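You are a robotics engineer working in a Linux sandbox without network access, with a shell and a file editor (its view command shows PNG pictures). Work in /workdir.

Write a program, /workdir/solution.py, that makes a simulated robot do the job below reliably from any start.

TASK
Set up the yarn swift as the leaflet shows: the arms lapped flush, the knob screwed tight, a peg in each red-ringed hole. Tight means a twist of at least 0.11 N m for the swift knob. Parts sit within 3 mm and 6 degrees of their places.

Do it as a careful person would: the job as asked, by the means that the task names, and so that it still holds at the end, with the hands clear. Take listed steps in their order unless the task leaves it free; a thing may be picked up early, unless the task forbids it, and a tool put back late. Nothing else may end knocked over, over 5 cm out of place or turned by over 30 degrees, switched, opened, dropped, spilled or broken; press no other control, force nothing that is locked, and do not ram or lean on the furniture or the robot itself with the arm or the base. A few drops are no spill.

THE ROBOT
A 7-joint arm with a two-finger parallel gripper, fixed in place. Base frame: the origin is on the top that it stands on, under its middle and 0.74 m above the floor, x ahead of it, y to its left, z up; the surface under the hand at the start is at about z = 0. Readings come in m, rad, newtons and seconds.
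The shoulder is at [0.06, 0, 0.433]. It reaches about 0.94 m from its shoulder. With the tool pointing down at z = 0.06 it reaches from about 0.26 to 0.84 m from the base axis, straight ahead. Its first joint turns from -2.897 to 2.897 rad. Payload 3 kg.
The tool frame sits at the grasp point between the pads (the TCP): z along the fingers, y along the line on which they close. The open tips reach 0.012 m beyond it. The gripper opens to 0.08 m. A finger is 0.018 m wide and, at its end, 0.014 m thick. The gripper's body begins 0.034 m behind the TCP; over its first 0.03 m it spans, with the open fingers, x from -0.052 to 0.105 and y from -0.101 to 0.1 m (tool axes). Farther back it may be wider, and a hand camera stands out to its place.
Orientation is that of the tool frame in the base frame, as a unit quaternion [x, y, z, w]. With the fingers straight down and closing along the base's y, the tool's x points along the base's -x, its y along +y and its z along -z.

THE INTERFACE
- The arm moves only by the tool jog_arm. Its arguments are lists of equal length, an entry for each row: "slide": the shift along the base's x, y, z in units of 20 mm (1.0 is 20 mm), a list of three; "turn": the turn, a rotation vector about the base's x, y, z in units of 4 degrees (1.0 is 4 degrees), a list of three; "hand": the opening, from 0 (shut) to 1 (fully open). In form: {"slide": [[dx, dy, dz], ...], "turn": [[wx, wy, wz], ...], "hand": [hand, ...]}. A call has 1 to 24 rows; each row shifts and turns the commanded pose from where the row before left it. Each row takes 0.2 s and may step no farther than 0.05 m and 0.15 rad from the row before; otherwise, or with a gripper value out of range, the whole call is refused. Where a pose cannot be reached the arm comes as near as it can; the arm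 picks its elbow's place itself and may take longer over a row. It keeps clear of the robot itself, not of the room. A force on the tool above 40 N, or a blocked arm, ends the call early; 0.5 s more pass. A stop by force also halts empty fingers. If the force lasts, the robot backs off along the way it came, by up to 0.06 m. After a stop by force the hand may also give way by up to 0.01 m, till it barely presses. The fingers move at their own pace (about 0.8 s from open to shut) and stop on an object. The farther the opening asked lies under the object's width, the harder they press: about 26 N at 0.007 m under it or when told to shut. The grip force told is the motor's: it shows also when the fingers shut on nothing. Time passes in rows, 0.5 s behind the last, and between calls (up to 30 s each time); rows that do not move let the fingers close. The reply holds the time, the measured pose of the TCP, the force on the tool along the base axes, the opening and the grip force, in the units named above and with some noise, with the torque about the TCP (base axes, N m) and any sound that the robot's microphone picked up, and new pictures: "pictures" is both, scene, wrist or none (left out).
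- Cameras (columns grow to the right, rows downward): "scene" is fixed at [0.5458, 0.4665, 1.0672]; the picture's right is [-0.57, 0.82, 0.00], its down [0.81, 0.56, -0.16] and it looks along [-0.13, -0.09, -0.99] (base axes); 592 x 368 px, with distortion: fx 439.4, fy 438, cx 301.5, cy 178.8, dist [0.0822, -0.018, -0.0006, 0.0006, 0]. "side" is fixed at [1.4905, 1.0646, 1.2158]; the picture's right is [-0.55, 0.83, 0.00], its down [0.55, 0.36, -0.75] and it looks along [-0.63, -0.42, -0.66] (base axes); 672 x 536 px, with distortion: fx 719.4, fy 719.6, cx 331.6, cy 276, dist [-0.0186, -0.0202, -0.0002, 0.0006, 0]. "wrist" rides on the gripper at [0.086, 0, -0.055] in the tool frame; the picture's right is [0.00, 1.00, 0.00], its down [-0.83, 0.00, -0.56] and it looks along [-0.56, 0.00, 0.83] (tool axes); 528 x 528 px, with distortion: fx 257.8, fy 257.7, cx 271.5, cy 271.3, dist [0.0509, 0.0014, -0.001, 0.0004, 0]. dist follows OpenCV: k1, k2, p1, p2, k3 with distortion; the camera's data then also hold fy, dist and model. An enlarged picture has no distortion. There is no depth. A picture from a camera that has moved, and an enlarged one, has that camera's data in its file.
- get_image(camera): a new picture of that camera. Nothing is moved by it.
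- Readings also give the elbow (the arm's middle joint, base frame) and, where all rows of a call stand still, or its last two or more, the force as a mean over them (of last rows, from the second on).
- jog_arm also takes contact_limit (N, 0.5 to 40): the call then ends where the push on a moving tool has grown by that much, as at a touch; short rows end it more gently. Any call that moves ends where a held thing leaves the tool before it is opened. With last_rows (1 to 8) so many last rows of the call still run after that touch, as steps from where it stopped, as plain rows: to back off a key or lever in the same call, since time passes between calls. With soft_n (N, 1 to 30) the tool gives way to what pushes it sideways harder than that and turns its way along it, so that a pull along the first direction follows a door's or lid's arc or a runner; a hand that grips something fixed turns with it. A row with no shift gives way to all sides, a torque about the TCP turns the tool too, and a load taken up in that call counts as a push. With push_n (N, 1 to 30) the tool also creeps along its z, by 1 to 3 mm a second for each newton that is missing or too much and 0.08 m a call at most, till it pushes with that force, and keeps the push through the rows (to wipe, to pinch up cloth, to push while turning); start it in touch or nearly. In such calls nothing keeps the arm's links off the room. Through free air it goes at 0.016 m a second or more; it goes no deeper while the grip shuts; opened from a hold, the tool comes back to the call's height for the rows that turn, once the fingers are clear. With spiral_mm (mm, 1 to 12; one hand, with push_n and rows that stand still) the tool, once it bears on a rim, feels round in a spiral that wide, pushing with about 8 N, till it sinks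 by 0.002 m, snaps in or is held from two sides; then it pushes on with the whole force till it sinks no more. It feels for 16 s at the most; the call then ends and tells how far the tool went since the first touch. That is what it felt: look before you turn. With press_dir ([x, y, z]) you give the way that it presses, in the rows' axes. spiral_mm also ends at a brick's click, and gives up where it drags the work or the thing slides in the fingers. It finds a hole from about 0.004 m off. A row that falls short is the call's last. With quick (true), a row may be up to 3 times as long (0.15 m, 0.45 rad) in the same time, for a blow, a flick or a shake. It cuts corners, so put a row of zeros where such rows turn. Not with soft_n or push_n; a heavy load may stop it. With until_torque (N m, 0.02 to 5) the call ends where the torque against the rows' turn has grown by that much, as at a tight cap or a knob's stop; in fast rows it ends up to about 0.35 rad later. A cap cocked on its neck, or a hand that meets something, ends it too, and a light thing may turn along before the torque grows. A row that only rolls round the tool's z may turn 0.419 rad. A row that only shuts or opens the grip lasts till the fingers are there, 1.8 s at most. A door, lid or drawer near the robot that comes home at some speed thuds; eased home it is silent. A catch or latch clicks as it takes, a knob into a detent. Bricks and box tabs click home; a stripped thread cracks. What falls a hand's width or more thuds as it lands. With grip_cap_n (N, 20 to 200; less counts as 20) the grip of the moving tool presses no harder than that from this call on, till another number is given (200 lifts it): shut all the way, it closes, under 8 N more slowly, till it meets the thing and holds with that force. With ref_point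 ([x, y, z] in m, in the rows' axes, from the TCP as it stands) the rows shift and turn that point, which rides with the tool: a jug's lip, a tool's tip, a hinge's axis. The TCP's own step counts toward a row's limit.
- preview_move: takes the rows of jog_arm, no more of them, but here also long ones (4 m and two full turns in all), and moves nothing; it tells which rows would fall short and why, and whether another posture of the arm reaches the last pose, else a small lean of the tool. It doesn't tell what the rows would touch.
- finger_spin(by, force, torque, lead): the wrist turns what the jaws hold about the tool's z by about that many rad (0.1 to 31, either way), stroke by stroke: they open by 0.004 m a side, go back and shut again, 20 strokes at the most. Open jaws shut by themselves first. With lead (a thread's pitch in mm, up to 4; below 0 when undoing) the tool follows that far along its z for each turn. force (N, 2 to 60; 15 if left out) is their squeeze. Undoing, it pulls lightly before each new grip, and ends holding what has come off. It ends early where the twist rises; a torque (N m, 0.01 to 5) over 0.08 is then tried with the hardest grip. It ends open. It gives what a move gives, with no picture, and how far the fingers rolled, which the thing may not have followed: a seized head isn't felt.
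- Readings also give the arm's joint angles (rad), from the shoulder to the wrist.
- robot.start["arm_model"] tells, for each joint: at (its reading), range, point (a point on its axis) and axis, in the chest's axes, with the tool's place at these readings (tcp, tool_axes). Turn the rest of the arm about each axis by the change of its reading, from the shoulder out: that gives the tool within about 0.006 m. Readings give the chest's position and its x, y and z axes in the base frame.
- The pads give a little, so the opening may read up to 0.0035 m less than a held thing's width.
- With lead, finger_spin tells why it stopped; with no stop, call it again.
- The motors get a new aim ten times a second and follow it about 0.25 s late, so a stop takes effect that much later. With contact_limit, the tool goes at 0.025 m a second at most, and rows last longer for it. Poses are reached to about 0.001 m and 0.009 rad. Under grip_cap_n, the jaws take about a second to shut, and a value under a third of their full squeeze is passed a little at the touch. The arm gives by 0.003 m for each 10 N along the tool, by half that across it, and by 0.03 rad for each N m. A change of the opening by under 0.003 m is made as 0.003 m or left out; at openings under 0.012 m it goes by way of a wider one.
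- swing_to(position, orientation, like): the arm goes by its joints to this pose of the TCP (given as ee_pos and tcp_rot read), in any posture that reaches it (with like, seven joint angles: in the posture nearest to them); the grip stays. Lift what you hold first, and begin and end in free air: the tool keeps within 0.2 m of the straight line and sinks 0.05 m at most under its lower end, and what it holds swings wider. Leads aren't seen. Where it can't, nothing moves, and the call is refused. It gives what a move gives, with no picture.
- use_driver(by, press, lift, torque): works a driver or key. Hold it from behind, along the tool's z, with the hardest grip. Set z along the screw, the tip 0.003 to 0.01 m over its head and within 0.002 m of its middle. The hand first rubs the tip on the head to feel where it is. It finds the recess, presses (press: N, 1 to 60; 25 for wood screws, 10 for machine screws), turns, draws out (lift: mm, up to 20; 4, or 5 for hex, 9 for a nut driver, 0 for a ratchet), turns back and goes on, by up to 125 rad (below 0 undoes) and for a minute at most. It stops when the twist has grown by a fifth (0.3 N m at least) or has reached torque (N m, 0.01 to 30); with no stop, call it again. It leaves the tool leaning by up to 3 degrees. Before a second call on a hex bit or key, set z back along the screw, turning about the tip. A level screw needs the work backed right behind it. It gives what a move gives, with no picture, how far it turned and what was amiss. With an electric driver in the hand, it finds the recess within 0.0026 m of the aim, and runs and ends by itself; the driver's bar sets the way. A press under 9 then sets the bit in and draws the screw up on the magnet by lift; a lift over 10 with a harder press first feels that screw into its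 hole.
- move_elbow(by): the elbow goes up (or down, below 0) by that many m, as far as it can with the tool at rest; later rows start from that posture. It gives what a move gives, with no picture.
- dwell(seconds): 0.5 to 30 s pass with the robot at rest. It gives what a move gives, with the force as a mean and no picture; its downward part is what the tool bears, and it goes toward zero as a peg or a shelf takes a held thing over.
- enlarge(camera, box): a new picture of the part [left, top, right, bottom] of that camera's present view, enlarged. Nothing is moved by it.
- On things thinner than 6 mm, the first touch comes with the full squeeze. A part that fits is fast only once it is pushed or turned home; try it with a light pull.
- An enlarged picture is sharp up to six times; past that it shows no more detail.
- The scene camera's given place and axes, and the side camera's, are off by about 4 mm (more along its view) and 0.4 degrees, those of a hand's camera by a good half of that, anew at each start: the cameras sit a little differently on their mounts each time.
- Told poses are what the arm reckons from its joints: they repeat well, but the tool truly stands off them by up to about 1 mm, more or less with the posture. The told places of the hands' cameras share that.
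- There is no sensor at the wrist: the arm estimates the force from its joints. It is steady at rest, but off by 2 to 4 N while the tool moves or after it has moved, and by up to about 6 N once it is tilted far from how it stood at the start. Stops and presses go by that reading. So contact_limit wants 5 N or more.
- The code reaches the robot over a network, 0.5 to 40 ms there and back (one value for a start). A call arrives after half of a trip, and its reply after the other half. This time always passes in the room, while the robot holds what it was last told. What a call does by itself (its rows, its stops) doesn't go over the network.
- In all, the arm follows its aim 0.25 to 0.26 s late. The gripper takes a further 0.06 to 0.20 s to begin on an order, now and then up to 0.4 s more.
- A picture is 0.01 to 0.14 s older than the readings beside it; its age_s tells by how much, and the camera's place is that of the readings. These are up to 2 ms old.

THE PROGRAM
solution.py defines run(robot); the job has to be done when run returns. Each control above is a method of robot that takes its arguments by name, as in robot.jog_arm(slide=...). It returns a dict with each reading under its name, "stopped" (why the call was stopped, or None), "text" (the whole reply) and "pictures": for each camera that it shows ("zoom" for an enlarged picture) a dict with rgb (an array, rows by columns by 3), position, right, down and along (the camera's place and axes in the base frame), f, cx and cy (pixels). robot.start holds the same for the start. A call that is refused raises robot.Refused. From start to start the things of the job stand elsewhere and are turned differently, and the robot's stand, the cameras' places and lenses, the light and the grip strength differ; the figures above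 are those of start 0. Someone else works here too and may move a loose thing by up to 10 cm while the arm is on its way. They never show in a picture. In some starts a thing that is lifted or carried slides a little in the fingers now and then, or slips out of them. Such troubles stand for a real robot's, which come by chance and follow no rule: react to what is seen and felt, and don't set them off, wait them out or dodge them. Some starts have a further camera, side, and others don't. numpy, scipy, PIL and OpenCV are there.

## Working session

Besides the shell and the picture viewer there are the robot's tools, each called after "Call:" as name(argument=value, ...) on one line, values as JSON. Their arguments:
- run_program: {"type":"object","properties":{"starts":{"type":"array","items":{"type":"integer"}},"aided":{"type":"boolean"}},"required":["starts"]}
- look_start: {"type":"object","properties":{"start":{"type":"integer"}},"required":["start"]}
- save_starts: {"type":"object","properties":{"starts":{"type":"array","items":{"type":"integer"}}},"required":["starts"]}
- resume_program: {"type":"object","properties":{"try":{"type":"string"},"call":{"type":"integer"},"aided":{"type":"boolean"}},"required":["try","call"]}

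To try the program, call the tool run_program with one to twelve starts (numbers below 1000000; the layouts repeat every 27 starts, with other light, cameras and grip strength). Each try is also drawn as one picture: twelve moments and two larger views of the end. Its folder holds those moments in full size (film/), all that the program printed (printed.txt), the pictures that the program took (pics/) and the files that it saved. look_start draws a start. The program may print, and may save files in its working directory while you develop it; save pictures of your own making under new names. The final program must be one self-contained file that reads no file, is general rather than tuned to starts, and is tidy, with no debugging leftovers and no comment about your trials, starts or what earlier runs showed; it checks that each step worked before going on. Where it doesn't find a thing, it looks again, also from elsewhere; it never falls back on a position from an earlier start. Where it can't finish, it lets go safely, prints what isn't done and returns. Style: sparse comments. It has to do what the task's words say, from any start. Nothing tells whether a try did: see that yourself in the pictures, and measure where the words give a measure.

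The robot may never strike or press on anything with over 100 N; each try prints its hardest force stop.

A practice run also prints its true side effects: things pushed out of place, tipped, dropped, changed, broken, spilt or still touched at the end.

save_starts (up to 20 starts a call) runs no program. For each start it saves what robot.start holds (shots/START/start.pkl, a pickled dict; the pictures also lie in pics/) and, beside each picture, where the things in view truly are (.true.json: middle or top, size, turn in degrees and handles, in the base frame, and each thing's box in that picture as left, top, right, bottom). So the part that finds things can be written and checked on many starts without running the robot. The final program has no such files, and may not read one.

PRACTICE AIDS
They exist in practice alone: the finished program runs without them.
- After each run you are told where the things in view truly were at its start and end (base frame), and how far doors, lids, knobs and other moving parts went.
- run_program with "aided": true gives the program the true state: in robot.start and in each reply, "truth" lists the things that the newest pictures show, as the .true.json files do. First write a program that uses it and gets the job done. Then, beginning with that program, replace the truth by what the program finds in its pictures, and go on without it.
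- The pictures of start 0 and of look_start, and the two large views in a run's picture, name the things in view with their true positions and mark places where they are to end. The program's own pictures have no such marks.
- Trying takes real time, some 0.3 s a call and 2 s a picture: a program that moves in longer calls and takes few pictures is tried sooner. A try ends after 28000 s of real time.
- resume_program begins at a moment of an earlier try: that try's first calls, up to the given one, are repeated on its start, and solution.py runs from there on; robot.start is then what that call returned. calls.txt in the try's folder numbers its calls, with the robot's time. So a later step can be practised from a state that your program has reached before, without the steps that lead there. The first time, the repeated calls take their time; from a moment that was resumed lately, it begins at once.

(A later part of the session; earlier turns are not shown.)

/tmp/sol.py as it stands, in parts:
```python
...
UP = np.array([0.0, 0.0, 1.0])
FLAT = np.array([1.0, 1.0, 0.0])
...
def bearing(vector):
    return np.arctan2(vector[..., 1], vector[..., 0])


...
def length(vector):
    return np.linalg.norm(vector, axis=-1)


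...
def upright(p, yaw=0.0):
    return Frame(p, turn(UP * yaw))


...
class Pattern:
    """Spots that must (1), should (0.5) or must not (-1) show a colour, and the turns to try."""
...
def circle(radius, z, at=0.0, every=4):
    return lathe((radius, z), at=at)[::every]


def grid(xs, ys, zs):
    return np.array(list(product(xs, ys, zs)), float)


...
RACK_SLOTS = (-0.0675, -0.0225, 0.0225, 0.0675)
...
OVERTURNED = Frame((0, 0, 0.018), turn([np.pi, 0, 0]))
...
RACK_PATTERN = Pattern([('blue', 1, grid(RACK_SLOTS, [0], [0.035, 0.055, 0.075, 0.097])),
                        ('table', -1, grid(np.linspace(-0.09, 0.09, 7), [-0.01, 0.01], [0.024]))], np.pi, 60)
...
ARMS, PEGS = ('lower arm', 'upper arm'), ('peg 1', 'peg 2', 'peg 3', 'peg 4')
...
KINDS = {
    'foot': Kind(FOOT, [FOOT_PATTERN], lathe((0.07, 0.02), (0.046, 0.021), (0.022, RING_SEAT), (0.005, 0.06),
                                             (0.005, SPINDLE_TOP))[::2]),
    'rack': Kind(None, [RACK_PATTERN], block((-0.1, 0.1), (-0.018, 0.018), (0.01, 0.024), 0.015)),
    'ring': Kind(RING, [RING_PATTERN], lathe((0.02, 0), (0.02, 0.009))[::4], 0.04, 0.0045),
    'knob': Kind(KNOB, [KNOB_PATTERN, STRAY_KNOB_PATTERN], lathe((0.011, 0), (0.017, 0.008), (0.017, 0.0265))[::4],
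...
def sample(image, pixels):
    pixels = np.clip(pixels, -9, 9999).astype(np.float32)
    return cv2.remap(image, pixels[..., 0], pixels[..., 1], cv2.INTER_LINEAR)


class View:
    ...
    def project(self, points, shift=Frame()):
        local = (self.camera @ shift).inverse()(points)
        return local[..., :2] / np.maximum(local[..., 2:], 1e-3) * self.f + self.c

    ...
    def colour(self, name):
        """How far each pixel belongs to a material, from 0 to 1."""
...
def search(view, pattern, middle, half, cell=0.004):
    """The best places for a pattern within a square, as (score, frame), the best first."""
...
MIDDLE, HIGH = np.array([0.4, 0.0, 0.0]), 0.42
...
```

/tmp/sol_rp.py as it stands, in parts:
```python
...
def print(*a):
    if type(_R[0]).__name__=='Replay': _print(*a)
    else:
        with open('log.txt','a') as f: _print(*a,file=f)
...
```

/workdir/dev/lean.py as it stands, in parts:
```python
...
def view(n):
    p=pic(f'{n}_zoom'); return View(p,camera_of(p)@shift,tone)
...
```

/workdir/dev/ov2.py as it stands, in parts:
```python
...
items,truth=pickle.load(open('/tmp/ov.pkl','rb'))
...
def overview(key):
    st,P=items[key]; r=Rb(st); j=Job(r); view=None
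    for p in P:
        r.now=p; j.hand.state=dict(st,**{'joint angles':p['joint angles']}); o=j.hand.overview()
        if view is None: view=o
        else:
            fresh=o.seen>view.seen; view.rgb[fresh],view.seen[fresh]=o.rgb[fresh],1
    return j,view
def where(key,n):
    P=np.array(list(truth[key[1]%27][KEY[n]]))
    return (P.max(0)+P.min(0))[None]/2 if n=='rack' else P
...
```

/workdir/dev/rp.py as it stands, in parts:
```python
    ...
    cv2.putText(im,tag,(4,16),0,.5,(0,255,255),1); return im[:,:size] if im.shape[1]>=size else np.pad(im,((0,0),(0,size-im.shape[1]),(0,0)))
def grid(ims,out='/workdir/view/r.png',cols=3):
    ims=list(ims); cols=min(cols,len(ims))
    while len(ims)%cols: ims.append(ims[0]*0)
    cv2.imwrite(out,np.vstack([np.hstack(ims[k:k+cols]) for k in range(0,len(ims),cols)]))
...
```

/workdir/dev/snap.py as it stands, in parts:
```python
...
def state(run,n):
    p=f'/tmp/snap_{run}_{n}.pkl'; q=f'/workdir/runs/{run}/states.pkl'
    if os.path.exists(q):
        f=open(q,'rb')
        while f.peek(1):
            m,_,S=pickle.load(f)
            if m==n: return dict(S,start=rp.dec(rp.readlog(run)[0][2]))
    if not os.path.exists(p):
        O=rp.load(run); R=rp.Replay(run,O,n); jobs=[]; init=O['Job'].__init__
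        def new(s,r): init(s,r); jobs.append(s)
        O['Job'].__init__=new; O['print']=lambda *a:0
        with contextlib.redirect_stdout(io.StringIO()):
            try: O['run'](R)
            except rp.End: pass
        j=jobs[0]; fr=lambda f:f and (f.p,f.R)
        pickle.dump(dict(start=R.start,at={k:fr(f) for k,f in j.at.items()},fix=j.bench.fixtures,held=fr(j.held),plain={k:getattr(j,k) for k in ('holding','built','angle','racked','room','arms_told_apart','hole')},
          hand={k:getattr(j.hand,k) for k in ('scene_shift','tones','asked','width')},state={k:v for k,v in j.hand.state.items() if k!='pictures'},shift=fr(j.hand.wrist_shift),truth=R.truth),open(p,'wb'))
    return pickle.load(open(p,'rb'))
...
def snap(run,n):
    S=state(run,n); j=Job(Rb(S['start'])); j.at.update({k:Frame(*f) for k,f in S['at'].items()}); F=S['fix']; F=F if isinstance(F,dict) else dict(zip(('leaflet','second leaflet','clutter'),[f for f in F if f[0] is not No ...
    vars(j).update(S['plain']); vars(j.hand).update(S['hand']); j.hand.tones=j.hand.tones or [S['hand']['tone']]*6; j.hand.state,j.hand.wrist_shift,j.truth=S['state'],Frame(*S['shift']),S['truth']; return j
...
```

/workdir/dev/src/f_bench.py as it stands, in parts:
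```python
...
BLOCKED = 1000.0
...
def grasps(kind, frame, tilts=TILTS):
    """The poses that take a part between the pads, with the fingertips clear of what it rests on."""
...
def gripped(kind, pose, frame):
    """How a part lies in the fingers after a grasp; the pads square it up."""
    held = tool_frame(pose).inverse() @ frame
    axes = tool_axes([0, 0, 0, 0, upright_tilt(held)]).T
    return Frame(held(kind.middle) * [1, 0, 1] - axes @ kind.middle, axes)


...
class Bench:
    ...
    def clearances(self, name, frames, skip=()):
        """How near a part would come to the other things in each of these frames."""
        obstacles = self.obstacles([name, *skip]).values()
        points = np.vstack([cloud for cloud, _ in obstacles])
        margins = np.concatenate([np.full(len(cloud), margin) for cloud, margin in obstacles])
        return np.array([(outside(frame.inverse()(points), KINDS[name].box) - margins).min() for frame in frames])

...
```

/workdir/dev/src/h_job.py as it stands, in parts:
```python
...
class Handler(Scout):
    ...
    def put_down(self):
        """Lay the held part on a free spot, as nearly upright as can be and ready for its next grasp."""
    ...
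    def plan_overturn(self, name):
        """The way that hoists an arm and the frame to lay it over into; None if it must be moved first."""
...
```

```bash
cd /workdir/dev; cat > z2.py <<'EOF'
from snap import *
import time,glob,sys
class Stop(Exception): pass
cases={}
for q in sorted(glob.glob('/workdir/runs/0[5-9]*/states.pkl')):
    run=q.split('/')[-2]; lay=int(run.split('start')[1])%27
    if not os.path.exists(q.replace('states.pkl','log.txt')): continue
    t=open(q.replace('states.pkl','log.txt')).read()
    if 'survey' not in t[:40]: continue
    import re
    for arm in ARMS:
        m=re.search(r"> pick\['"+arm+r"'\] #(\d+)",t)
        if m: cases[lay,arm]=(run,int(m.group(1)))
rng=np.random.default_rng(1); part=int(sys.argv[1])
for (lay,name),(run,n) in sorted(cases.items())[part::2]:
    j=snap(run,n); kind=KINDS[name]; home=j.at[name]; out=[]
    for trial in range(2):
        for _ in range(200):
            p=home.p+(j.at['foot'].p-home.p)*rng.uniform(0,.7)*trial+rng.normal(0,.03,3)*trial
            frame=upright(p*FLAT,bearing(home.R[:,0])+rng.normal(0,.4)*trial)@OVERTURNED
            if j.bench.clearances(name,[frame])[0]>0.003: break
        j.at[name]=frame; j.holding=None; t0=time.process_time(); res=''
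        try:
            plan=j.plan_overturn(name)
            if not plan:
                res='move'
                c,k=j.plan(j.bench,name)
                if c>=BLOCKED: res='drag'
                else:
                    j.held=gripped(kind,grasps(kind,frame)[k],frame); j.holding=name; del j.at[name]
                    j.travel=lambda *a:0; j.hand.feel=lambda *a:0; j.find=lambda *a:0
                    def rel(f): j.at[name]=f; j.holding=None
                    j.release=rel; j.put_down(); plan=j.plan_overturn(name); res+='+ok' if plan else '+NONE'
            else: res='ok'
        except Trouble as e: res+=' FAIL'
        out.append(f'{res} {time.process_time()-t0:.0f}s')
    print(lay,name,out,flush=True)
EOF
sleep 45; cat /tmp/ov2.out; pgrep -f ov2.py | wc -l
```

```text
foot true [0.59 0.68 0.95 1.  ] false [0.37 0.54 0.61 0.77]
     
rack true [0.   0.03 0.61 0.94] false [0.09 0.38 0.56 0.98]
     r2:0.00/0.08 r9:0.70/0.09 r21:0.63/0.09 r101:0.00/0.09 r117:0.61/0.09 r133:0.62/0.09 r141:0.63/0.09 r142:0.74/0.09 r148:0.59/0.09 r157:0.58/0.09 r251:0.40/0.09 r298:0.61/0.08 r307:0.69/0.09 r313:0.00/0.98
ring true [0.49 0.65 0.82 0.99] false [0.1  0.53 0.85 0.91]
     r102:0.49/0.09 r133:0.73/0.85 r134:0.68/0.10 r136:0.75/0.20 r141:0.65/0.35 r307:0.66/0.41 r310:0.82/0.88 r313:0.61/0.20 s1005:1.00/0.91
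knob true [0.   0.78 0.98 1.  ] false [0.35 0.53 0.57 0.62]
     
lower arm true [0.67 0.81 0.88 0.99] false [0.26 0.34 0.42 0.43]
     
upper arm true [0.19 0.51 0.63 0.95] false [0.2  0.32 0.42 0.43]
     r152:0.19/0.08
0
```

```bash
cd /workdir/dev; (OMP_NUM_THREADS=1 python3 z2.py 0 > /tmp/z2a.out 2>&1; OMP_NUM_THREADS=1 python3 z2.py 1 > /tmp/z2b.out 2>&1) & 
cd /workdir/dev; cat > ov3.py <<'EOF'
from ov2 import *
ims=[]
for n in (313,2,101,251,148,298):
    key=('run',n); j,view=overview(key); P=where(key,'rack')[0]*FLAT+UP*.04
    u=view.project(P).astype(int); x,y=np.clip(u[0],55,592-55),np.clip(u[1],55,368-55)
    cut=lambda im:cv2.resize(np.float32(im[y-55:y+55,x-55:x+55]),(220,220),interpolation=cv2.INTER_NEAREST)
    R=search(view,RACK_PATTERN,P,0.04)
    col=[np.uint8(255*(cut(view.rgb[...,::-1])/255).clip(0,1)**.7)]+[np.uint8(255*np.dstack([cut(m)]*3)) for m in (view.colour('blue')*view.seen,view.colour('bluish'),view.colour('table'))]
    cv2.putText(col[0],f'{n} {R[0][0]:.2f}',(4,16),0,.55,(0,255,255),1); ims.append(np.vstack(col)); print(n,view.tone,view.rgb.shape)
cv2.imwrite('/workdir/view/r.png',np.hstack(ims))
EOF
OMP_NUM_THREADS=1 python3 ov3.py
```

```text
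313 [-0.04003334  0.07676029  4.698865  ] (368, 592, 3)
2 [-0.07629251  0.03066969  4.6925697 ] (368, 592, 3)
101 [-0.09783268 -0.0478754   4.4457793 ] (368, 592, 3)
251 [-0.00741506  0.04417419  4.5924883 ] (368, 592, 3)
148 [-0.04822111 -0.06113291  4.5011735 ] (368, 592, 3)
298 [-0.1100502  -0.10163403  4.729155  ] (368, 592, 3)
```

View /workdir/view/r.png

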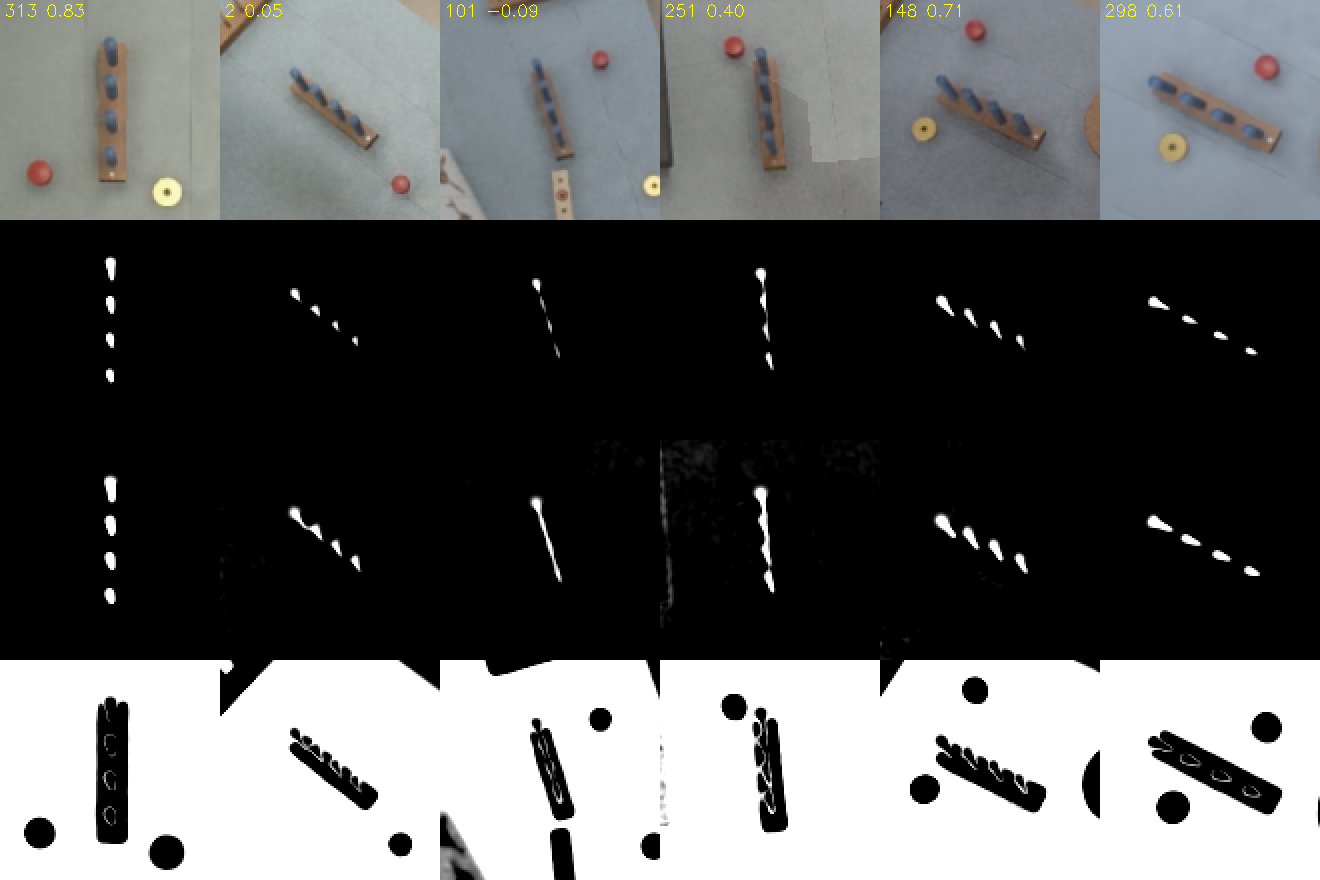

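```bash
cd /workdir/dev; cat > ov4.py <<'EOF'
from ov2 import *
BESIDE=grid(np.linspace(-0.08,0.08,5),[-0.06,-0.04,0.04,0.06],[0])
NEW=Pattern([('bluish', 1, grid(RACK_SLOTS, [0], [0.045, 0.065, 0.08, 0.097])),
             ('table', -1, grid(np.linspace(-0.09, 0.09, 7), [-0.01, 0.01], [0.024])),
             ('bluish', -1, BESIDE), ('table', 0.5, BESIDE)], np.pi, 60)
def one(key):
    j,view=overview(key); P=where(key,'rack'); seen=sample(view.seen,view.project(P*FLAT+grid([-.1,0,.1],[-.1,0,.1],[0.05]))[None]).min()>.9
    R=search(view,NEW,MIDDLE,0.9)
    good=[s for s,f in R if length((P-f.p)*FLAT).min()<.035]; bad=[(s,f.p[:2]) for s,f in R if length((P-f.p)*FLAT).min()>.12]
    return key,(max(good,default=0),*max(bad,default=(0,None),key=lambda b:b[0]),seen,length((P-R[0][1].p)*FLAT).min())
if __name__=='__main__':
    np.set_printoptions(precision=2,suppress=True)
    R=Pool(2).map(one,sorted(items),4)
    g=np.array([o[0] for k,o in R if o[3]]); b=np.array([o[1] for k,o in R])
    print(len(g),'true',np.percentile(g,[0,1,5,50]),'false',np.percentile(b,[50,95,99,100]),'err',np.percentile([o[4] for k,o in R if o[3]],[50,95,100])*1000)
    print(' '.join(f'{k[0][0]}{k[1]}:{o[0]:.2f}/{o[1]:.2f}{"" if o[3] else "h"}' for k,o in R if o[1]>.35 or (k[0]=='run' or o[3]) and o[0]<.75))
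EOF
time OMP_NUM_THREADS=1 python3 ov4.py; cat /tmp/z2a.out /tmp/z2b.out
```

```text
127 true [0.76 0.81 0.84 0.96] false [0.   0.5  0.67 0.71] err [ 7.21 16.02 20.1 ]
r0:0.99/0.48h r4:0.92/0.41h r8:0.95/0.42 r11:0.99/0.36 r18:0.93/0.41h r34:0.96/0.52h r100:0.94/0.43 r101:0.81/0.39 r102:1.00/0.40 r108:0.92/0.70h r109:0.96/0.39 r110:0.95/0.39 r116:0.98/0.41 r121:0.96/0.36 r129:1.00/0.55 r135:0.98/0.68h r136:0.82/0.53 r145:0.93/0.50 r155:0.97/0.45 r158:0.98/0.38 r162:0.96/0.44h r164:0.87/0.45 r167:0.99/0.46h r216:0.97/0.40h r304:0.94/0.71h r305:0.96/0.50 r307:0.90/0.35 r310:0.96/0.45 r313:0.90/0.50 s0:0.78/0.48h s8:0.97/0.43 s11:0.99/0.36 s18:0.62/0.41h s32:0.54/0.60h s33:0.91/0.38h s37:0.89/0.50 s1003:0.44/0.39h s1004:0.95/0.48h s1008:0.94/0.47h s1018:0.95/0.42 s2700:0.99/0.65h s2708:0.95/0.40h s2742:0.94/0.40h s2761:0.65/0.43h s2794:0.76/0.37h s2795:0.93/0.46 s2835:0.98/0.45h s2889:0.94/0.41h
0 lower arm ['ok 5s', 'move+ok 12s']
1 lower arm ['ok 4s', 'ok 4s']
2 lower arm ['move+ok 8s', 'move+ok 8s']
3 lower arm ['ok 4s', 'ok 4s']
4 lower arm ['move+ok 10s', 'move+ok 10s']
5 lower arm ['ok 6s', 'ok 6s']
real	1m57.873s
user	2m24.508s
sys	0m10.781s
cat: /tmp/z2b.out: No such file or directory
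```

```bash
cd /workdir/dev; cat > ov5.py <<'EOF'
from ov4 import *
ims=[]
for key in (('run',108),('run',135),('run',304),('shot',2700),('shot',32),('run',313)):
    j,view=overview(key); P=where(key,'rack')
    s,f=max(((s,f) for s,f in search(view,NEW,MIDDLE,0.9) if length((P-f.p)*FLAT).min()>.12),key=lambda x:x[0])
    im=np.ascontiguousarray(np.uint8(255*(view.rgb[...,::-1]/255).clip(0,1)**.7*(0.6+0.4*view.seen[...,None])))
    for u in view.project(f(grid(RACK_SLOTS,[0],[0.045,0.097]))): cv2.circle(im,tuple(u.astype(int)),2,(0,255,0),-1)
    cv2.putText(im,f'{key[1]} {s:.2f} {np.round(f.p[:2],2)}',(4,16),0,.55,(0,255,255),1); ims.append(cv2.resize(im,(444,276)))
cv2.imwrite('/workdir/view/r.png',np.vstack([np.hstack(ims[:3]),np.hstack(ims[3:])]))
EOF
OMP_NUM_THREADS=1 python3 ov5.py
```

```text
(no output)
```

View /workdir/view/r.png

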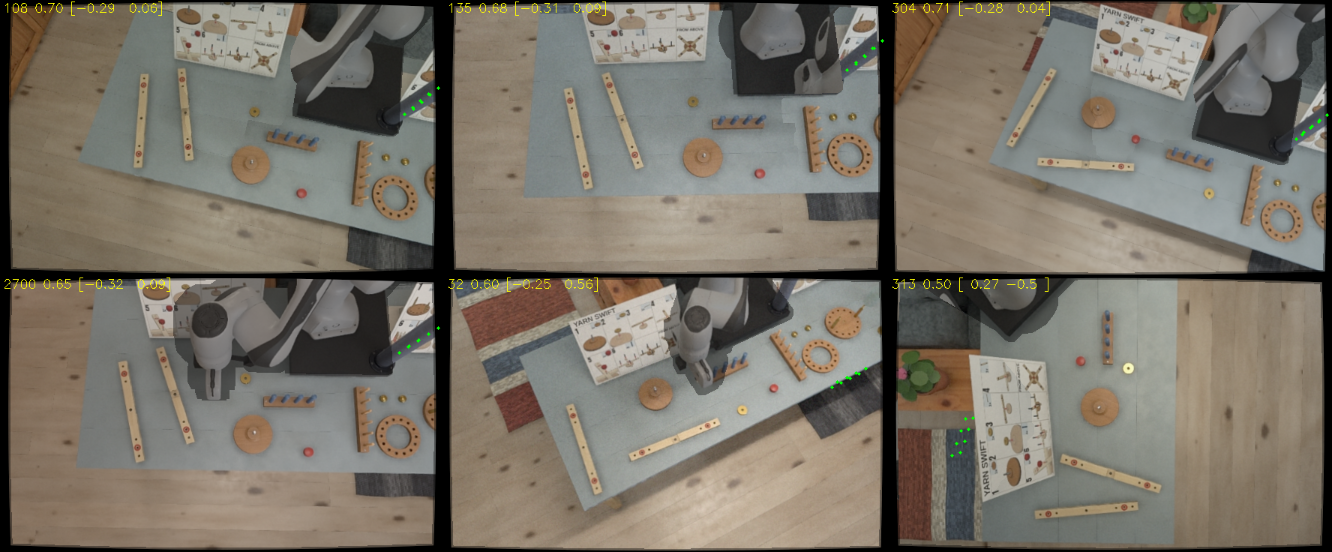

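```bash
cd /workdir/dev; ls; wc -l src/*.py; cat /tmp/z2a.out /tmp/z2b.out; ps aux | grep z2 | head; cat build.py
```

```text
build.py
c1.py
c2.py
c3.py
d1.py
d2.py
data.py
dbg.py
dims.py
e.txt
e1.py
e2.py
e3.py
e4.py
e5.py
e6.py
e7.py
e8.py
final_v5.py
final_v6.py
final_v7.py
final_v8.py
h_held.py
harvest.py
lean.py
lean2.py
lf.py
lf0.py
lf1.py
lf2.py
lf3.py
lf4.py
lib0.py
logsheet.py
lr.py
m1.py
m2.py
m3.py
m4.py
m5.py
m6.py
m7.py
m8.py
meas.py
mkres.py
montage.py
mv.py
ov.py
ov2.py
ov3.py
ov4.py
ov5.py
p.py
probe.py
pv.py
q.py
q2.py
rp.py
s.sh
sheet.py
snap.py
src
src_v1
src_v2
src_v3
src_v4
src_v5
src_v6
src_v7
src_v8
st.py
sub.py
t1.py
t2.py
t3.py
t4.py
t5.py
t6.py
t_held.py
t_spot.py
truth.py
view
vis0.py
w1.py
w2.py
w3.py
w4.py
x1.py
x_drop.py
x_flip.py
x_hand.py
x_peg.py
y1.py
y2.py
y3.py
z1.py
z2.py
   79 src/a_head.py
  140 src/b_parts.py
  237 src/c_view.py
  134 src/d_body.py
  153 src/e_hand.py
  208 src/f_bench.py
  425 src/g_scout.py
  469 src/h_job.py
 1845 total
0 lower arm ['ok 5s', 'move+ok 12s']
1 lower arm ['ok 4s', 'ok 4s']
2 lower arm ['move+ok 8s', 'move+ok 8s']
3 lower arm ['ok 4s', 'ok 4s']
4 lower arm ['move+ok 10s', 'move+ok 10s']
5 lower arm ['ok 6s', 'ok 6s']
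6 lower arm ['ok 4s', 'move+ok 9s']
7 lower arm ['ok 5s', 'move+ok 11s']
8 lower arm ['ok 5s', 'ok 5s']
9 lower arm ['move+ok 8s', 'move+ok 8s']
10 lower arm ['ok 3s', 'drag 0s']
11 lower arm ['move+ok 10s', 'drag 0s']
agent    19496  0.0  0.0    644   284 ?        R    23:18   0:00 grep z2
import glob,sys
src=''.join(open(f).read() for f in sorted(glob.glob('/workdir/dev/src/*.py'))).rstrip('\n')+'\n'
def load():
    g={}; open('/tmp/sol.py','w').write(src); exec(compile(src,'/tmp/sol.py','exec'),g); return g
if __name__=='__main__':
    extra=''.join(open('/workdir/dev/'+a).read() for a in sys.argv[1:])
    open('/workdir/solution.py','w').write(src+extra); print(src.count('\n'),'lines')cat: /tmp/z2b.out: No such file or directory
```

```bash
cd /workdir/dev; cat src/a_head.py src/b_parts.py src/c_view.py
```

```text
"""Sets up the yarn swift: thrust ring, two lapped arms, knob and four pegs on the foot."""
from contextlib import suppress
from copy import copy
from itertools import product

import cv2
import numpy as np
from scipy.ndimage import maximum_filter1d
from scipy.spatial import Delaunay, cKDTree
from scipy.spatial.transform import Rotation

UP = np.array([0.0, 0.0, 1.0])
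FLAT = np.array([1.0, 1.0, 0.0])
SHOULDER = np.array([0.06, 0.0, 0.433])


class Trouble(Exception):
    """A step that could not be done."""


class Mishap(Trouble):
    """A knock, a drop or a move that fell short; the step can be tried again."""


# ---------------------------------------------------------------- geometry

def turn(vector):
    return Rotation.from_rotvec(vector).as_matrix()


def heading(angle):
    return np.array([np.cos(angle), np.sin(angle), 0.0])


def bearing(vector):
    return np.arctan2(vector[..., 1], vector[..., 0])


def wrap(angle, period=2 * np.pi):
    return (angle + period / 2) % period - period / 2


def length(vector):
    return np.linalg.norm(vector, axis=-1)


def ramp(x, zero, one):
    return np.clip((x - zero) / (one - zero), 0, 1)


class Frame:
    """A rigid placement; calling it carries points into the parent's axes."""

    def __init__(self, p=(0, 0, 0), R=np.eye(3)):
        self.p, self.R = np.array(p, float), np.array(R, float)

    def __call__(self, points):
        return np.asarray(points) @ self.R.T + self.p

    def __matmul__(self, other):
        return Frame(self(other.p), self.R @ other.R)

    def inverse(self):
        return Frame(-self.p @ self.R, self.R.T)


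def upright(p, yaw=0.0):
    return Frame(p, turn(UP * yaw))


def lathe(*profile, at=0.0):
    angles = np.arange(48) * np.pi / 24
    return np.array([(at + r * np.cos(a), r * np.sin(a), z) for r, z in profile for a in angles])


def block(xs, ys, zs, pitch=np.inf):
    spans = [np.linspace(a, b, max(2, int(np.ceil(abs(b - a) / pitch)) + 1)) for a, b in (xs, ys, zs)]
    return np.array(list(product(*spans)))


# ---------------------------------------------------------------- the kit

class Shape:
    """Convex pieces, each with its colour: solids make the outline, marks lie on top or under it."""

    def __init__(self, solids, marks=(), under=()):
        self.solids, self.marks, self.under = list(solids), list(marks), list(under)


class Pattern:
    """Spots that must (1), should (0.5) or must not (-1) show a colour, and the turns to try."""

    def __init__(self, terms, period=0.0, turns=1):
        self.terms, self.yaws = terms, np.arange(turns) * period / turns


def circle(radius, z, at=0.0, every=4):
    return lathe((radius, z), at=at)[::every]


def grid(xs, ys, zs):
    return np.array(list(product(xs, ys, zs)), float)


def arm_marks(notch_up, hub_only):
    marks = [(None, lathe((0.0056, 0.009 if notch_up else 0.018)))]
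    if notch_up:
        marks += [(None, block((x, x), (-0.012, 0.012), (0.018, 0.018))) for x in (-NOTCH, NOTCH)]
    if not hub_only:
        marks += [('red', lathe((0.0119, 0.0186), at=x)) for x in (-PEG_RADIUS, PEG_RADIUS)]
        marks += [(None, lathe((0.0043, 0.018), at=x)) for x in (-0.17, -0.11, 0.11, 0.17)]
    return marks


def arm_shape(notch_up, hub_only=False):
    width, face = (-0.0149, 0.0149), 0.009 if notch_up else 0.018
    solids = [('wood', block((-0.19, -NOTCH), width, (0, 0.018), 0.02)),
              ('wood', block((NOTCH, 0.19), width, (0, 0.018), 0.02)),
              ('wood', block((-NOTCH, NOTCH), width, (face - 0.009, face)))]
    return Shape([] if hub_only else solids, arm_marks(notch_up, hub_only),
                 [(colour, OVERTURNED(points)) for colour, points in arm_marks(not notch_up, hub_only)])


def board(xs, heights):
    """Points on the leaning leaflet, from the middle of its lower edge."""
    return np.array([(x, 0.585 * z, z) for x in xs for z in heights])


PEG_RADIUS, NOTCH, LEAFLET_TOP = 0.14, 0.0154, 0.265
RING_SEAT, ARM_SEAT, CROSS_TOP, KNOB_SEAT, THREAD_START, SPINDLE_TOP = 0.040, 0.049, 0.067, 0.068, 0.0753, 0.082
TENON, RACK_SEAT = 0.015, 0.009
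RACK_SLOTS = (-0.0675, -0.0225, 0.0225, 0.0675)
THREAD_PITCH, KNOB_TORQUE, KNOB_LEAN = 0.00125, 0.2, 0.85
OVERTURNED = Frame((0, 0, 0.018), turn([np.pi, 0, 0]))

FOOT = Shape([('wood', lathe((0.0702, 0.0084), (0.0699, 0.018), (0.0674, 0.0208))),
              ('wood', lathe((0.022, 0.03), (0.022, RING_SEAT)))])
RING = Shape([('brass', lathe((0.019, 0), (0.02, 0.001), (0.02, 0.008), (0.019, 0.009)))],
             [(None, lathe((0.0056, 0.009)))])
KNOB = Shape([('red', lathe((0.011, 0.005), (0.017, 0.0078), (0.017, 0.0223), (0.016, 0.0252), (0.0148, 0.0263))),
              ('red', lathe((0.0112, 0), (0.0112, 0.008)))],
             under=[(None, lathe((0.0045, 0)))])
PEG = Shape([('bluish', lathe((0.008, TENON), (0.008, 0.076))),
             (None, lathe((0.0055, 0.0822), (0.009, 0.0873), (0.009, 0.0926), (0.0081, 0.094), (0.0031, 0.0974))),
             (None, lathe((0.0028, 0), (0.004, 0.001), (0.004, TENON)))])
SEATED_PEG = Shape(PEG.solids[:2])
LEAFLET = Shape([('paper', board((-0.21, 0.21), (0, LEAFLET_TOP)))])

FOOT_PATTERN = Pattern([('dark wood', 1, np.vstack([circle(r, 0.024, every=3) for r in (0.035, 0.05, 0.06)])),
                        ('dark wood', -1, circle(0.08, 0.014, every=2)),
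                        ('table', 0.5, circle(0.088, 0.01, every=2))])
RING_PATTERN = Pattern([('brass', 1, circle(0.015, 0.009)), ('brass', -1, circle(0.027, 0.005))])
KNOB_PATTERN = Pattern([('red', 1, circle(0.011, 0.018)), ('red', 1, circle(0.002, 0.018, every=12)),
                        ('red', -1, circle(0.03, 0.014)), ('table', 0.5, circle(0.034, 0.014))])
STRAY_KNOB_PATTERN = Pattern([('red', 1, circle(0.009, 0.018)), ('red', -1, circle(0.03, 0.014))])
STRAY_PEG_PATTERN = Pattern([('blue', 1, grid(np.linspace(-0.036, 0.036, 7), [0], [0.009])),
                             ('blue', -1, grid([-0.03, 0, 0.03], [-0.018, 0.018], [0.009])),
                             ('blue', -0.3, grid([-0.058, 0.058], [0], [0.009]))], np.pi, 48)
STANDING_PEG_PATTERN = Pattern([('blue', 1, circle(0.003, 0.05)), ('blue', -1, circle(0.04, 0.05))])
STRAY_ARM_PATTERN = Pattern([('wood', 1, grid(np.linspace(-0.182, 0.182, 12), [0], [0.018])),
                             ('dark wood', -1, grid([-0.09, -0.05, 0.05, 0.09], [0], [0.018])),
                             ('wood', -1, grid(np.linspace(-0.18, 0.18, 7), [-0.03, 0.03], [0.012])),
                             ('wood', -0.2, grid([-0.205, 0.205], [0], [0.012]))], np.pi, 120)
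ARM_PATTERN = Pattern([('wood', 1, grid([-0.182, -0.09, -0.06, -0.03, 0.03, 0.06, 0.09, 0.182], [-0.008, 0.008], [0.018])),
                       ('dark wood', -1, grid([-0.09, -0.05, 0.05, 0.09], [0], [0.018])),
                       ('reddish', 1, np.vstack([circle(0.008, 0.018, x, 8) for x in (-PEG_RADIUS, PEG_RADIUS)])),
                       ('table', 1, grid(np.linspace(-0.18, 0.18, 7), [-0.028, 0.028], [0.009]))], np.pi, 120)
RACK_PATTERN = Pattern([('blue', 1, grid(RACK_SLOTS, [0], [0.035, 0.055, 0.075, 0.097])),
                        ('table', -1, grid(np.linspace(-0.09, 0.09, 7), [-0.01, 0.01], [0.024]))], np.pi, 60)
LEAFLET_PATTERN = Pattern([('paper', 1, board(np.linspace(-0.195, 0.195, 9), [0.015, 0.07, 0.13, 0.19, 0.25])),
                           ('bare', -1, board(np.linspace(-0.195, 0.195, 9), [0.015, 0.07, 0.13, 0.19, 0.25])),
                           ('paper', -1, np.vstack([board([-0.23, 0.23], [0.015, 0.07, 0.13, 0.19, 0.25]),
                                                    board(np.linspace(-0.195, 0.195, 5), [0.285])])),
                           ('bare', 1, grid(np.linspace(-0.195, 0.195, 9), [-0.018], [0]))], 2 * np.pi, 120)


class Kind:
    """A part's looks and bulk, and the pitches at which it can lie on the table.

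    It is gripped across `width`, at the height `middle`; an arm `offset` from its hub.
    """

    def __init__(self, shape, patterns, bulk, width=0.0, middle=0.0, pitches=(0,), offset=0.0):
        self.shape, self.patterns, self.bulk, self.pitches = shape, patterns, bulk, np.array(pitches)
        self.width, self.middle, self.offset, self.opening = width, UP * middle, offset, width + 0.019
        self.box = np.array([bulk.min(0), bulk.max(0)])
        self.centre, self.radius = self.box.mean(0), np.ptp(self.box, axis=0).max() / 2

    def lay(self, point, axes):
        """The frame in which the part, turned so, rests on a point with its centre above it."""
        lowest = ((self.bulk - self.centre) @ axes[2]).min()
        return Frame(point - axes @ self.centre - UP * lowest, axes)

    def rests(self, place):
        """The frames in which the part may lie at a place, on the table or on the foot."""
        tips = [(0, pitch, 0) for pitch in self.pitches] + [(roll, 0, 0) for roll in (-np.pi / 2, np.pi / 2) if self.offset]
        yaws = np.arange(3 if self.shape is KNOB else 1) * np.pi / 3
        return [self.lay(place.p + UP * level, turn(UP * yaw) @ place.R @ turn(tip))
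                for level, yaw, tip in product((0, 0.021), yaws, tips)]


ARM_BULK = block((-0.19, 0.19), (-0.015, 0.015), (0, 0.018), 0.018)
PEG_BULK = lathe((0.004, 0), *[(0.0088, z) for z in (0.015, 0.035, 0.055, 0.075, 0.093)], (0.003, 0.097))[::6]
LEAFLET_BULK = np.vstack([board(np.linspace(-0.21, 0.21, 18), np.linspace(0, LEAFLET_TOP, 12)),
                          block((-0.21, 0.21), (0.193, 0.193), (0, 0.2), 0.05)])
ARMS, PEGS = ('lower arm', 'upper arm'), ('peg 1', 'peg 2', 'peg 3', 'peg 4')
HUBS = {name: arm_shape(name == ARMS[0], hub_only=True) for name in ARMS}
KINDS = {
    'foot': Kind(FOOT, [FOOT_PATTERN], lathe((0.07, 0.02), (0.046, 0.021), (0.022, RING_SEAT), (0.005, 0.06),
                                             (0.005, SPINDLE_TOP))[::2]),
    'rack': Kind(None, [RACK_PATTERN], block((-0.1, 0.1), (-0.018, 0.018), (0.01, 0.024), 0.015)),
    'ring': Kind(RING, [RING_PATTERN], lathe((0.02, 0), (0.02, 0.009))[::4], 0.04, 0.0045),
    'knob': Kind(KNOB, [KNOB_PATTERN, STRAY_KNOB_PATTERN], lathe((0.011, 0), (0.017, 0.008), (0.017, 0.0265))[::4],
                 0.034, 0.015, (0, np.pi / 2, -np.pi / 2, np.pi, KNOB_LEAN, -KNOB_LEAN)),
    **{name: Kind(arm_shape(name == ARMS[0]), [ARM_PATTERN, STRAY_ARM_PATTERN], ARM_BULK, 0.03, 0.009, (0, np.pi), 0.033)
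       for name in ARMS},
    **dict.fromkeys(PEGS, Kind(PEG, [STRAY_PEG_PATTERN, STANDING_PEG_PATTERN], PEG_BULK,
                               0.016, 0.064, (np.pi / 2, -np.pi / 2))),
}


# ---------------------------------------------------------------- pictures

def chroma(rgb):
    log = np.log(cv2.GaussianBlur(rgb.astype(np.float32), (0, 0), 0.8) + 6)
    return np.dstack([log[..., 0] - log[..., 1], log[..., 1] - log[..., 2], log.mean(2)])


def table_tone(rgb):
    """The coolest of the bright colours that are common in a picture."""
    tones = chroma(rgb).reshape(-1, 3)
    tones = tones[tones[:, 2] > 3.9]
    bins = np.arange(-0.6, 0.6, 0.02)
    count = cv2.GaussianBlur(np.histogram2d(tones[:, 0], tones[:, 1], bins)[0], (0, 0), 1.5)
    middles = bins[:-1] + 0.01
    merit = count * (count > 0.1 * count.max()) * np.exp(-8 * np.add.outer(middles, middles))
    peak = np.unravel_index(np.argmax(merit), count.shape)
    return np.median(tones[length(tones[:, :2] - middles[list(peak)]) < 0.06], axis=0)


def sample(image, pixels):
    pixels = np.clip(pixels, -9, 9999).astype(np.float32)
    return cv2.remap(image, pixels[..., 0], pixels[..., 1], cv2.INTER_LINEAR)


class View:
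    """An undistorted picture with its camera; `seen` is zero where something hides the view."""

    def __init__(self, picture, camera, tone):
        self.camera, self.tone = camera, tone
        self.f = np.array([picture['f'], picture.get('fy', picture['f'])])
        self.c = np.array([picture['cx'], picture['cy']])
        self.rgb = picture['rgb'].astype(np.float32)
        self.seen = np.ones(self.rgb.shape[:2], np.float32)
        if picture.get('dist') is not None:
            lens = np.array([[self.f[0], 0, self.c[0]], [0, self.f[1], self.c[1]], [0, 0, 1]])
            self.rgb, self.seen = (cv2.undistort(image, lens, np.array(picture['dist']))
                                   for image in (self.rgb, self.seen))
        self.whole = cv2.erode(np.float32(self.seen > 0.99), np.ones((5, 5)), borderValue=0)
        self.seen = self.whole.copy()
        self.colours = {}

    def project(self, points, shift=Frame()):
        local = (self.camera @ shift).inverse()(points)
        return local[..., :2] / np.maximum(local[..., 2:], 1e-3) * self.f + self.c

    def depth(self, points):
        return (points - self.camera.p) @ self.camera.R[:, 2]

    def zoom(self, points):
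        """Pixels to the metre at these points."""
        return self.f[0] / max(np.median(self.depth(points)), 0.05)

    def hull(self, points):
        """The corners of the outline of a convex body, in order."""
        points = points[self.depth(points) > 0.012]
        if len(points) < 3:
            return points[:0]
        return points[cv2.convexHull(np.float32(self.project(points)), returnPoints=False)[:, 0]]

    def cover(self, points):
        mask = np.zeros(self.seen.shape, np.float32)
        corners = self.hull(points)
        if len(corners):
            cv2.fillConvexPoly(mask, np.int32(np.round(self.project(corners))), 1.0)
        return mask

    def hide(self, points, rim=4):
        self.seen = self.seen * (1 - cv2.dilate(self.cover(points), np.ones((2 * rim + 1,) * 2)))

    def colour(self, name):
        """How far each pixel belongs to a material, from 0 to 1."""
        if not self.colours:
            red, yellow, bright = cv2.split(np.float32(chroma(self.rgb) - self.tone))
            strength, hue = np.hypot(red, yellow), np.degrees(np.arctan2(yellow, red))
            warm = ramp(strength, 0.12, 0.24) * ramp(hue, 18, 30) * ramp(hue, 95, 80)
            brass = ramp(yellow, 0.25, 0.4) * ramp(hue, 55, 62) * ramp(hue, 110, 100)
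            glint = ramp(yellow, 0.08, 0.16) * ramp(self.rgb[..., :2].min(2), 225, 245)
            self.colours = {
                'table': ramp(strength, 0.16, 0.08) * ramp(bright, -1.3, -1.0),
                'bare': ramp(red, 0.06, 0.03) * ramp(strength, 0.16, 0.1) * ramp(bright, -0.8, -0.5),
                'paper': ramp(red, 0.03, 0.06) * ramp(strength, 0.26, 0.18) * ramp(bright, -0.55, -0.3),
                'ink': cv2.morphologyEx(bright, cv2.MORPH_BLACKHAT, np.ones((5, 5))) > 0.1,
                'wood': warm,
                'dark wood': warm * ramp(red, 0.26, 0.34) * ramp(hue, 58, 52),
                'brass': np.maximum(brass, glint),
                'red': ramp(red - abs(yellow) * 1.5, 0.05, 0.25),
                'reddish': ramp(red - yellow, 0.04, 0.16) * ramp(strength, 0.15, 0.3),
                'blue': ramp(-red - yellow, 0.12, 0.28),
                'bluish': ramp(-red - yellow - 0.15 * np.clip(bright, -1, 0), 0.04, 0.24),
            }
        return self.colours[name]

    def outline(self, shape, frame):
        """Visible points on the outline of a shape: (colour, points in its axes, outward normals)."""
        bodies = [frame(points) for _, points in shape.solids]
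        covers = [self.cover(body) for body in bodies] if len(bodies) > 1 else []
        marks = shape.marks if frame.R[:, 2] @ (self.camera.p - frame.p) > 0 else shape.under
        for k, (colour, points) in enumerate(shape.solids + marks):
            corners = self.hull(frame(points))
            if len(corners) < 2:
                continue
            corners = np.vstack([corners, corners[:1]])
            sides = np.diff(self.project(corners), axis=0)
            run = np.r_[0, np.cumsum(length(sides))]
            spots = np.arange(0.5, run[-1], max(np.clip(run[-1] / 60, 2, 6), run[-1] / 3000))
            side = np.searchsorted(run, spots) - 1
            near = 1 / self.depth(corners)
            share = (spots - run[side]) / (run[side + 1] - run[side])
            share = share * near[side + 1] / (share * near[side + 1] + (1 - share) * near[side])
            points = corners[side] + share[:, None] * (corners[side + 1] - corners[side])
            normals = sides[side, ::-1] * [1, -1] / length(sides[side])[:, None]
            pixels = self.project(points)[None]
            keep = sample(self.seen, pixels)[0] > 0.99
            if k < len(covers):
                others = np.max(covers[:k] + covers[k + 1:], axis=0)
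                keep &= sample(others, pixels + 2.5 * normals)[0] < 0.5
            if keep.any():
                yield colour, frame.inverse()(points[keep]), normals[keep]

    def edges(self, points, normals, colour, reach, shift=Frame()):
        """Along each normal, the edge where the colour ends (any edge, without a colour)."""
        pixels, zoom = self.project(points, shift), self.zoom(points)
        reach, deep = np.clip(reach * zoom, 2, 90), int(max(4, 0.0024 * zoom))
        count = int(2 * reach) + 1
        steps = np.arange(-count - deep - 4, count + deep + 5) / 2
        line = pixels[:, None] + steps[:, None] * normals[:, None]
        across = 1.2 * normals[:, None, ::-1] * [1, -1]
        profile = sum(sample(self.rgb, line + k * across) for k in (-1, 0, 1)) / 3
        jump, slope = (length(np.roll(profile, k, 1) - np.roll(profile, -k, 1))[:, 2:-2] for k in (2, 8))
        steps, line = steps[2:-2], line[:, 2:-2]
        before, after = np.roll(jump, 1, 1), np.roll(jump, -1, 1)
        floor = np.maximum(3 + 2 * np.percentile(jump, 25), 0.25 * maximum_filter1d(jump, 2 * deep + 1))
        score = (jump >= before) * (jump > after) * (jump > floor) * jump / (jump + 20) * ramp(jump / (slope + 1), 0.3, 0.42)
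        score *= (sample(self.seen, line) > 0.99) * (abs(steps) <= count / 2) * np.exp(-0.5 * (steps / reach) ** 2)
        if colour:
            share = cv2.blur(sample(self.colour(colour), line), (5, 1))
            inside = np.roll(maximum_filter1d(share, deep - 1), deep // 2 + 3, 1)
            outside = np.roll(share, -6, 1)
            score *= (inside > 0.3) * (inside - 0.85 * np.minimum(inside, outside))
        best = np.arange(len(pixels)), np.argmax(score, axis=1)
        bend = np.minimum(before[best] - 2 * jump[best] + after[best], -1e-6)
        offset = steps[best[1]] + 0.25 * np.clip((before[best] - after[best]) / bend, -2, 2)
        return pixels + offset[:, None] * normals, score[best] > 0

    def match(self, shape, frame, within=0.0004):
        """The share of a shape's outline that lies on edges, as a mean over its visible pieces."""
        shares = []
        for colour, points, normals in self.outline(shape, frame):
            points = frame(points)
            found, good = self.edges(points, normals, colour, 2.5 * within)
            if len(points) >= 8:
                shares.append(np.mean(good & (length(found - self.project(points)) < max(1, within * self.zoom(points)))))
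        return np.mean(shares) if shares else 0.0


def fit(views, shape, guess, slack, reach, axes=np.eye(3), camera_slack=np.zeros(6)):
    """Lay a shape's outline on the edges in the views.

    slack is how far it may shift and turn along the axes. Returns its frame, the share of the
    outline that lies on edges, and the shift of the camera that explains the views best.
    """
    scale = np.r_[slack, camera_slack]
    free = np.flatnonzero(scale)

    def placed(state):
        d = state * scale
        return (Frame(guess.p + axes @ d[:3], turn(axes @ d[3:6]) @ guess.R),
                Frame(d[6:9], turn(d[9:])))

    def misses(state):
        frame, shift = placed(state)
        return np.concatenate([((view.project(frame(points), shift) - found) * normals).sum(1) / blur
                               for view, points, normals, found, blur in marks])

    state = np.zeros(12)
    for span in np.geomspace(reach, 0.0005, 7):
        frame, shift = placed(state)
        marks, shown = [], 0
        for view in views:
            for colour, points, normals in view.outline(shape, frame):
                found, good = view.edges(frame(points), normals, colour, span, shift)
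                blur = np.hypot(0.35, 1e-4 * view.zoom(frame(points)))
                marks.append((view, points[good], normals[good], found[good], blur))
                shown += len(points)
        if sum(len(mark[1]) for mark in marks) < 12:
            return guess, 0.0, Frame()
        for _ in range(3):
            miss = misses(state)
            slope = np.column_stack([(misses(state + step) - miss) / 1e-3 for step in np.eye(12)[free] * 1e-3])
            weight = min(1, 40 * len(views) / len(miss)) / (1 + (miss / max(1.5, 1.5 * np.median(abs(miss)))) ** 2) ** 2
            state[free] -= np.linalg.solve(slope.T * weight @ slope + np.eye(len(free)),
                                           slope.T @ (weight * miss) + state[free])
    frame, shift = placed(state)
    return frame, np.sum(abs(misses(state)) < 2.5) / shown, shift


def best_fit(fits):
    return max(fits, key=lambda result: result[1])


def ground_plan(view, image, middle, count, cell, z=0.0):
    """The image as seen from straight above, on the level z."""
    axis = np.arange(-count, count + 1) * cell
    points = np.stack(np.meshgrid(axis + middle[0], axis + middle[1], [z], indexing='ij'), -1)[:, :, 0]
    return sample(image * view.seen, view.project(points))


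def search(view, pattern, middle, half, cell=0.004):
    """The best places for a pattern within a square, as (score, frame), the best first."""
    rim = int(max(length(points[:, :2]).max() for _, _, points in pattern.terms) / cell) + 2
    count = int(half / cell)
    size, layers = 2 * count + 1, {}
    best, best_yaw = np.full((size, size), -9.0), np.zeros((size, size))
    for yaw in pattern.yaws:
        terms = []
        for colour, weight, points in pattern.terms:
            total = np.zeros((size, size), np.float32)
            for x, y, z in upright((0, 0, 0), yaw)(points):
                key = colour, round(z, 4)
                if key not in layers:
                    layers[key] = ground_plan(view, 2 * view.colour(colour) - 1, middle, count + rim, cell, z)
                i, j = rim + round(x / cell), rim + round(y / cell)
                total += layers[key][i:i + size, j:j + size]
            terms.append(total * (weight / len(points)) + 1 - abs(weight))
        score = 0.7 * np.min(terms, axis=0) + 0.3 * np.mean(terms, axis=0)
        best_yaw[score > best] = yaw
        best = np.maximum(best, score)
    ranking = best + 0.1 * cv2.blur(best, (3, 3))
    places = []
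    for _ in range(4):
        i, j = np.unravel_index(np.argmax(ranking), ranking.shape)
        places.append((best[i, j], upright(middle * FLAT + np.array([i - count, j - count, 0]) * cell, best_yaw[i, j])))
        cv2.circle(ranking, (int(j), int(i)), int(max(0.04 / cell, rim / 4)), -9.0, -1)
    return places
```

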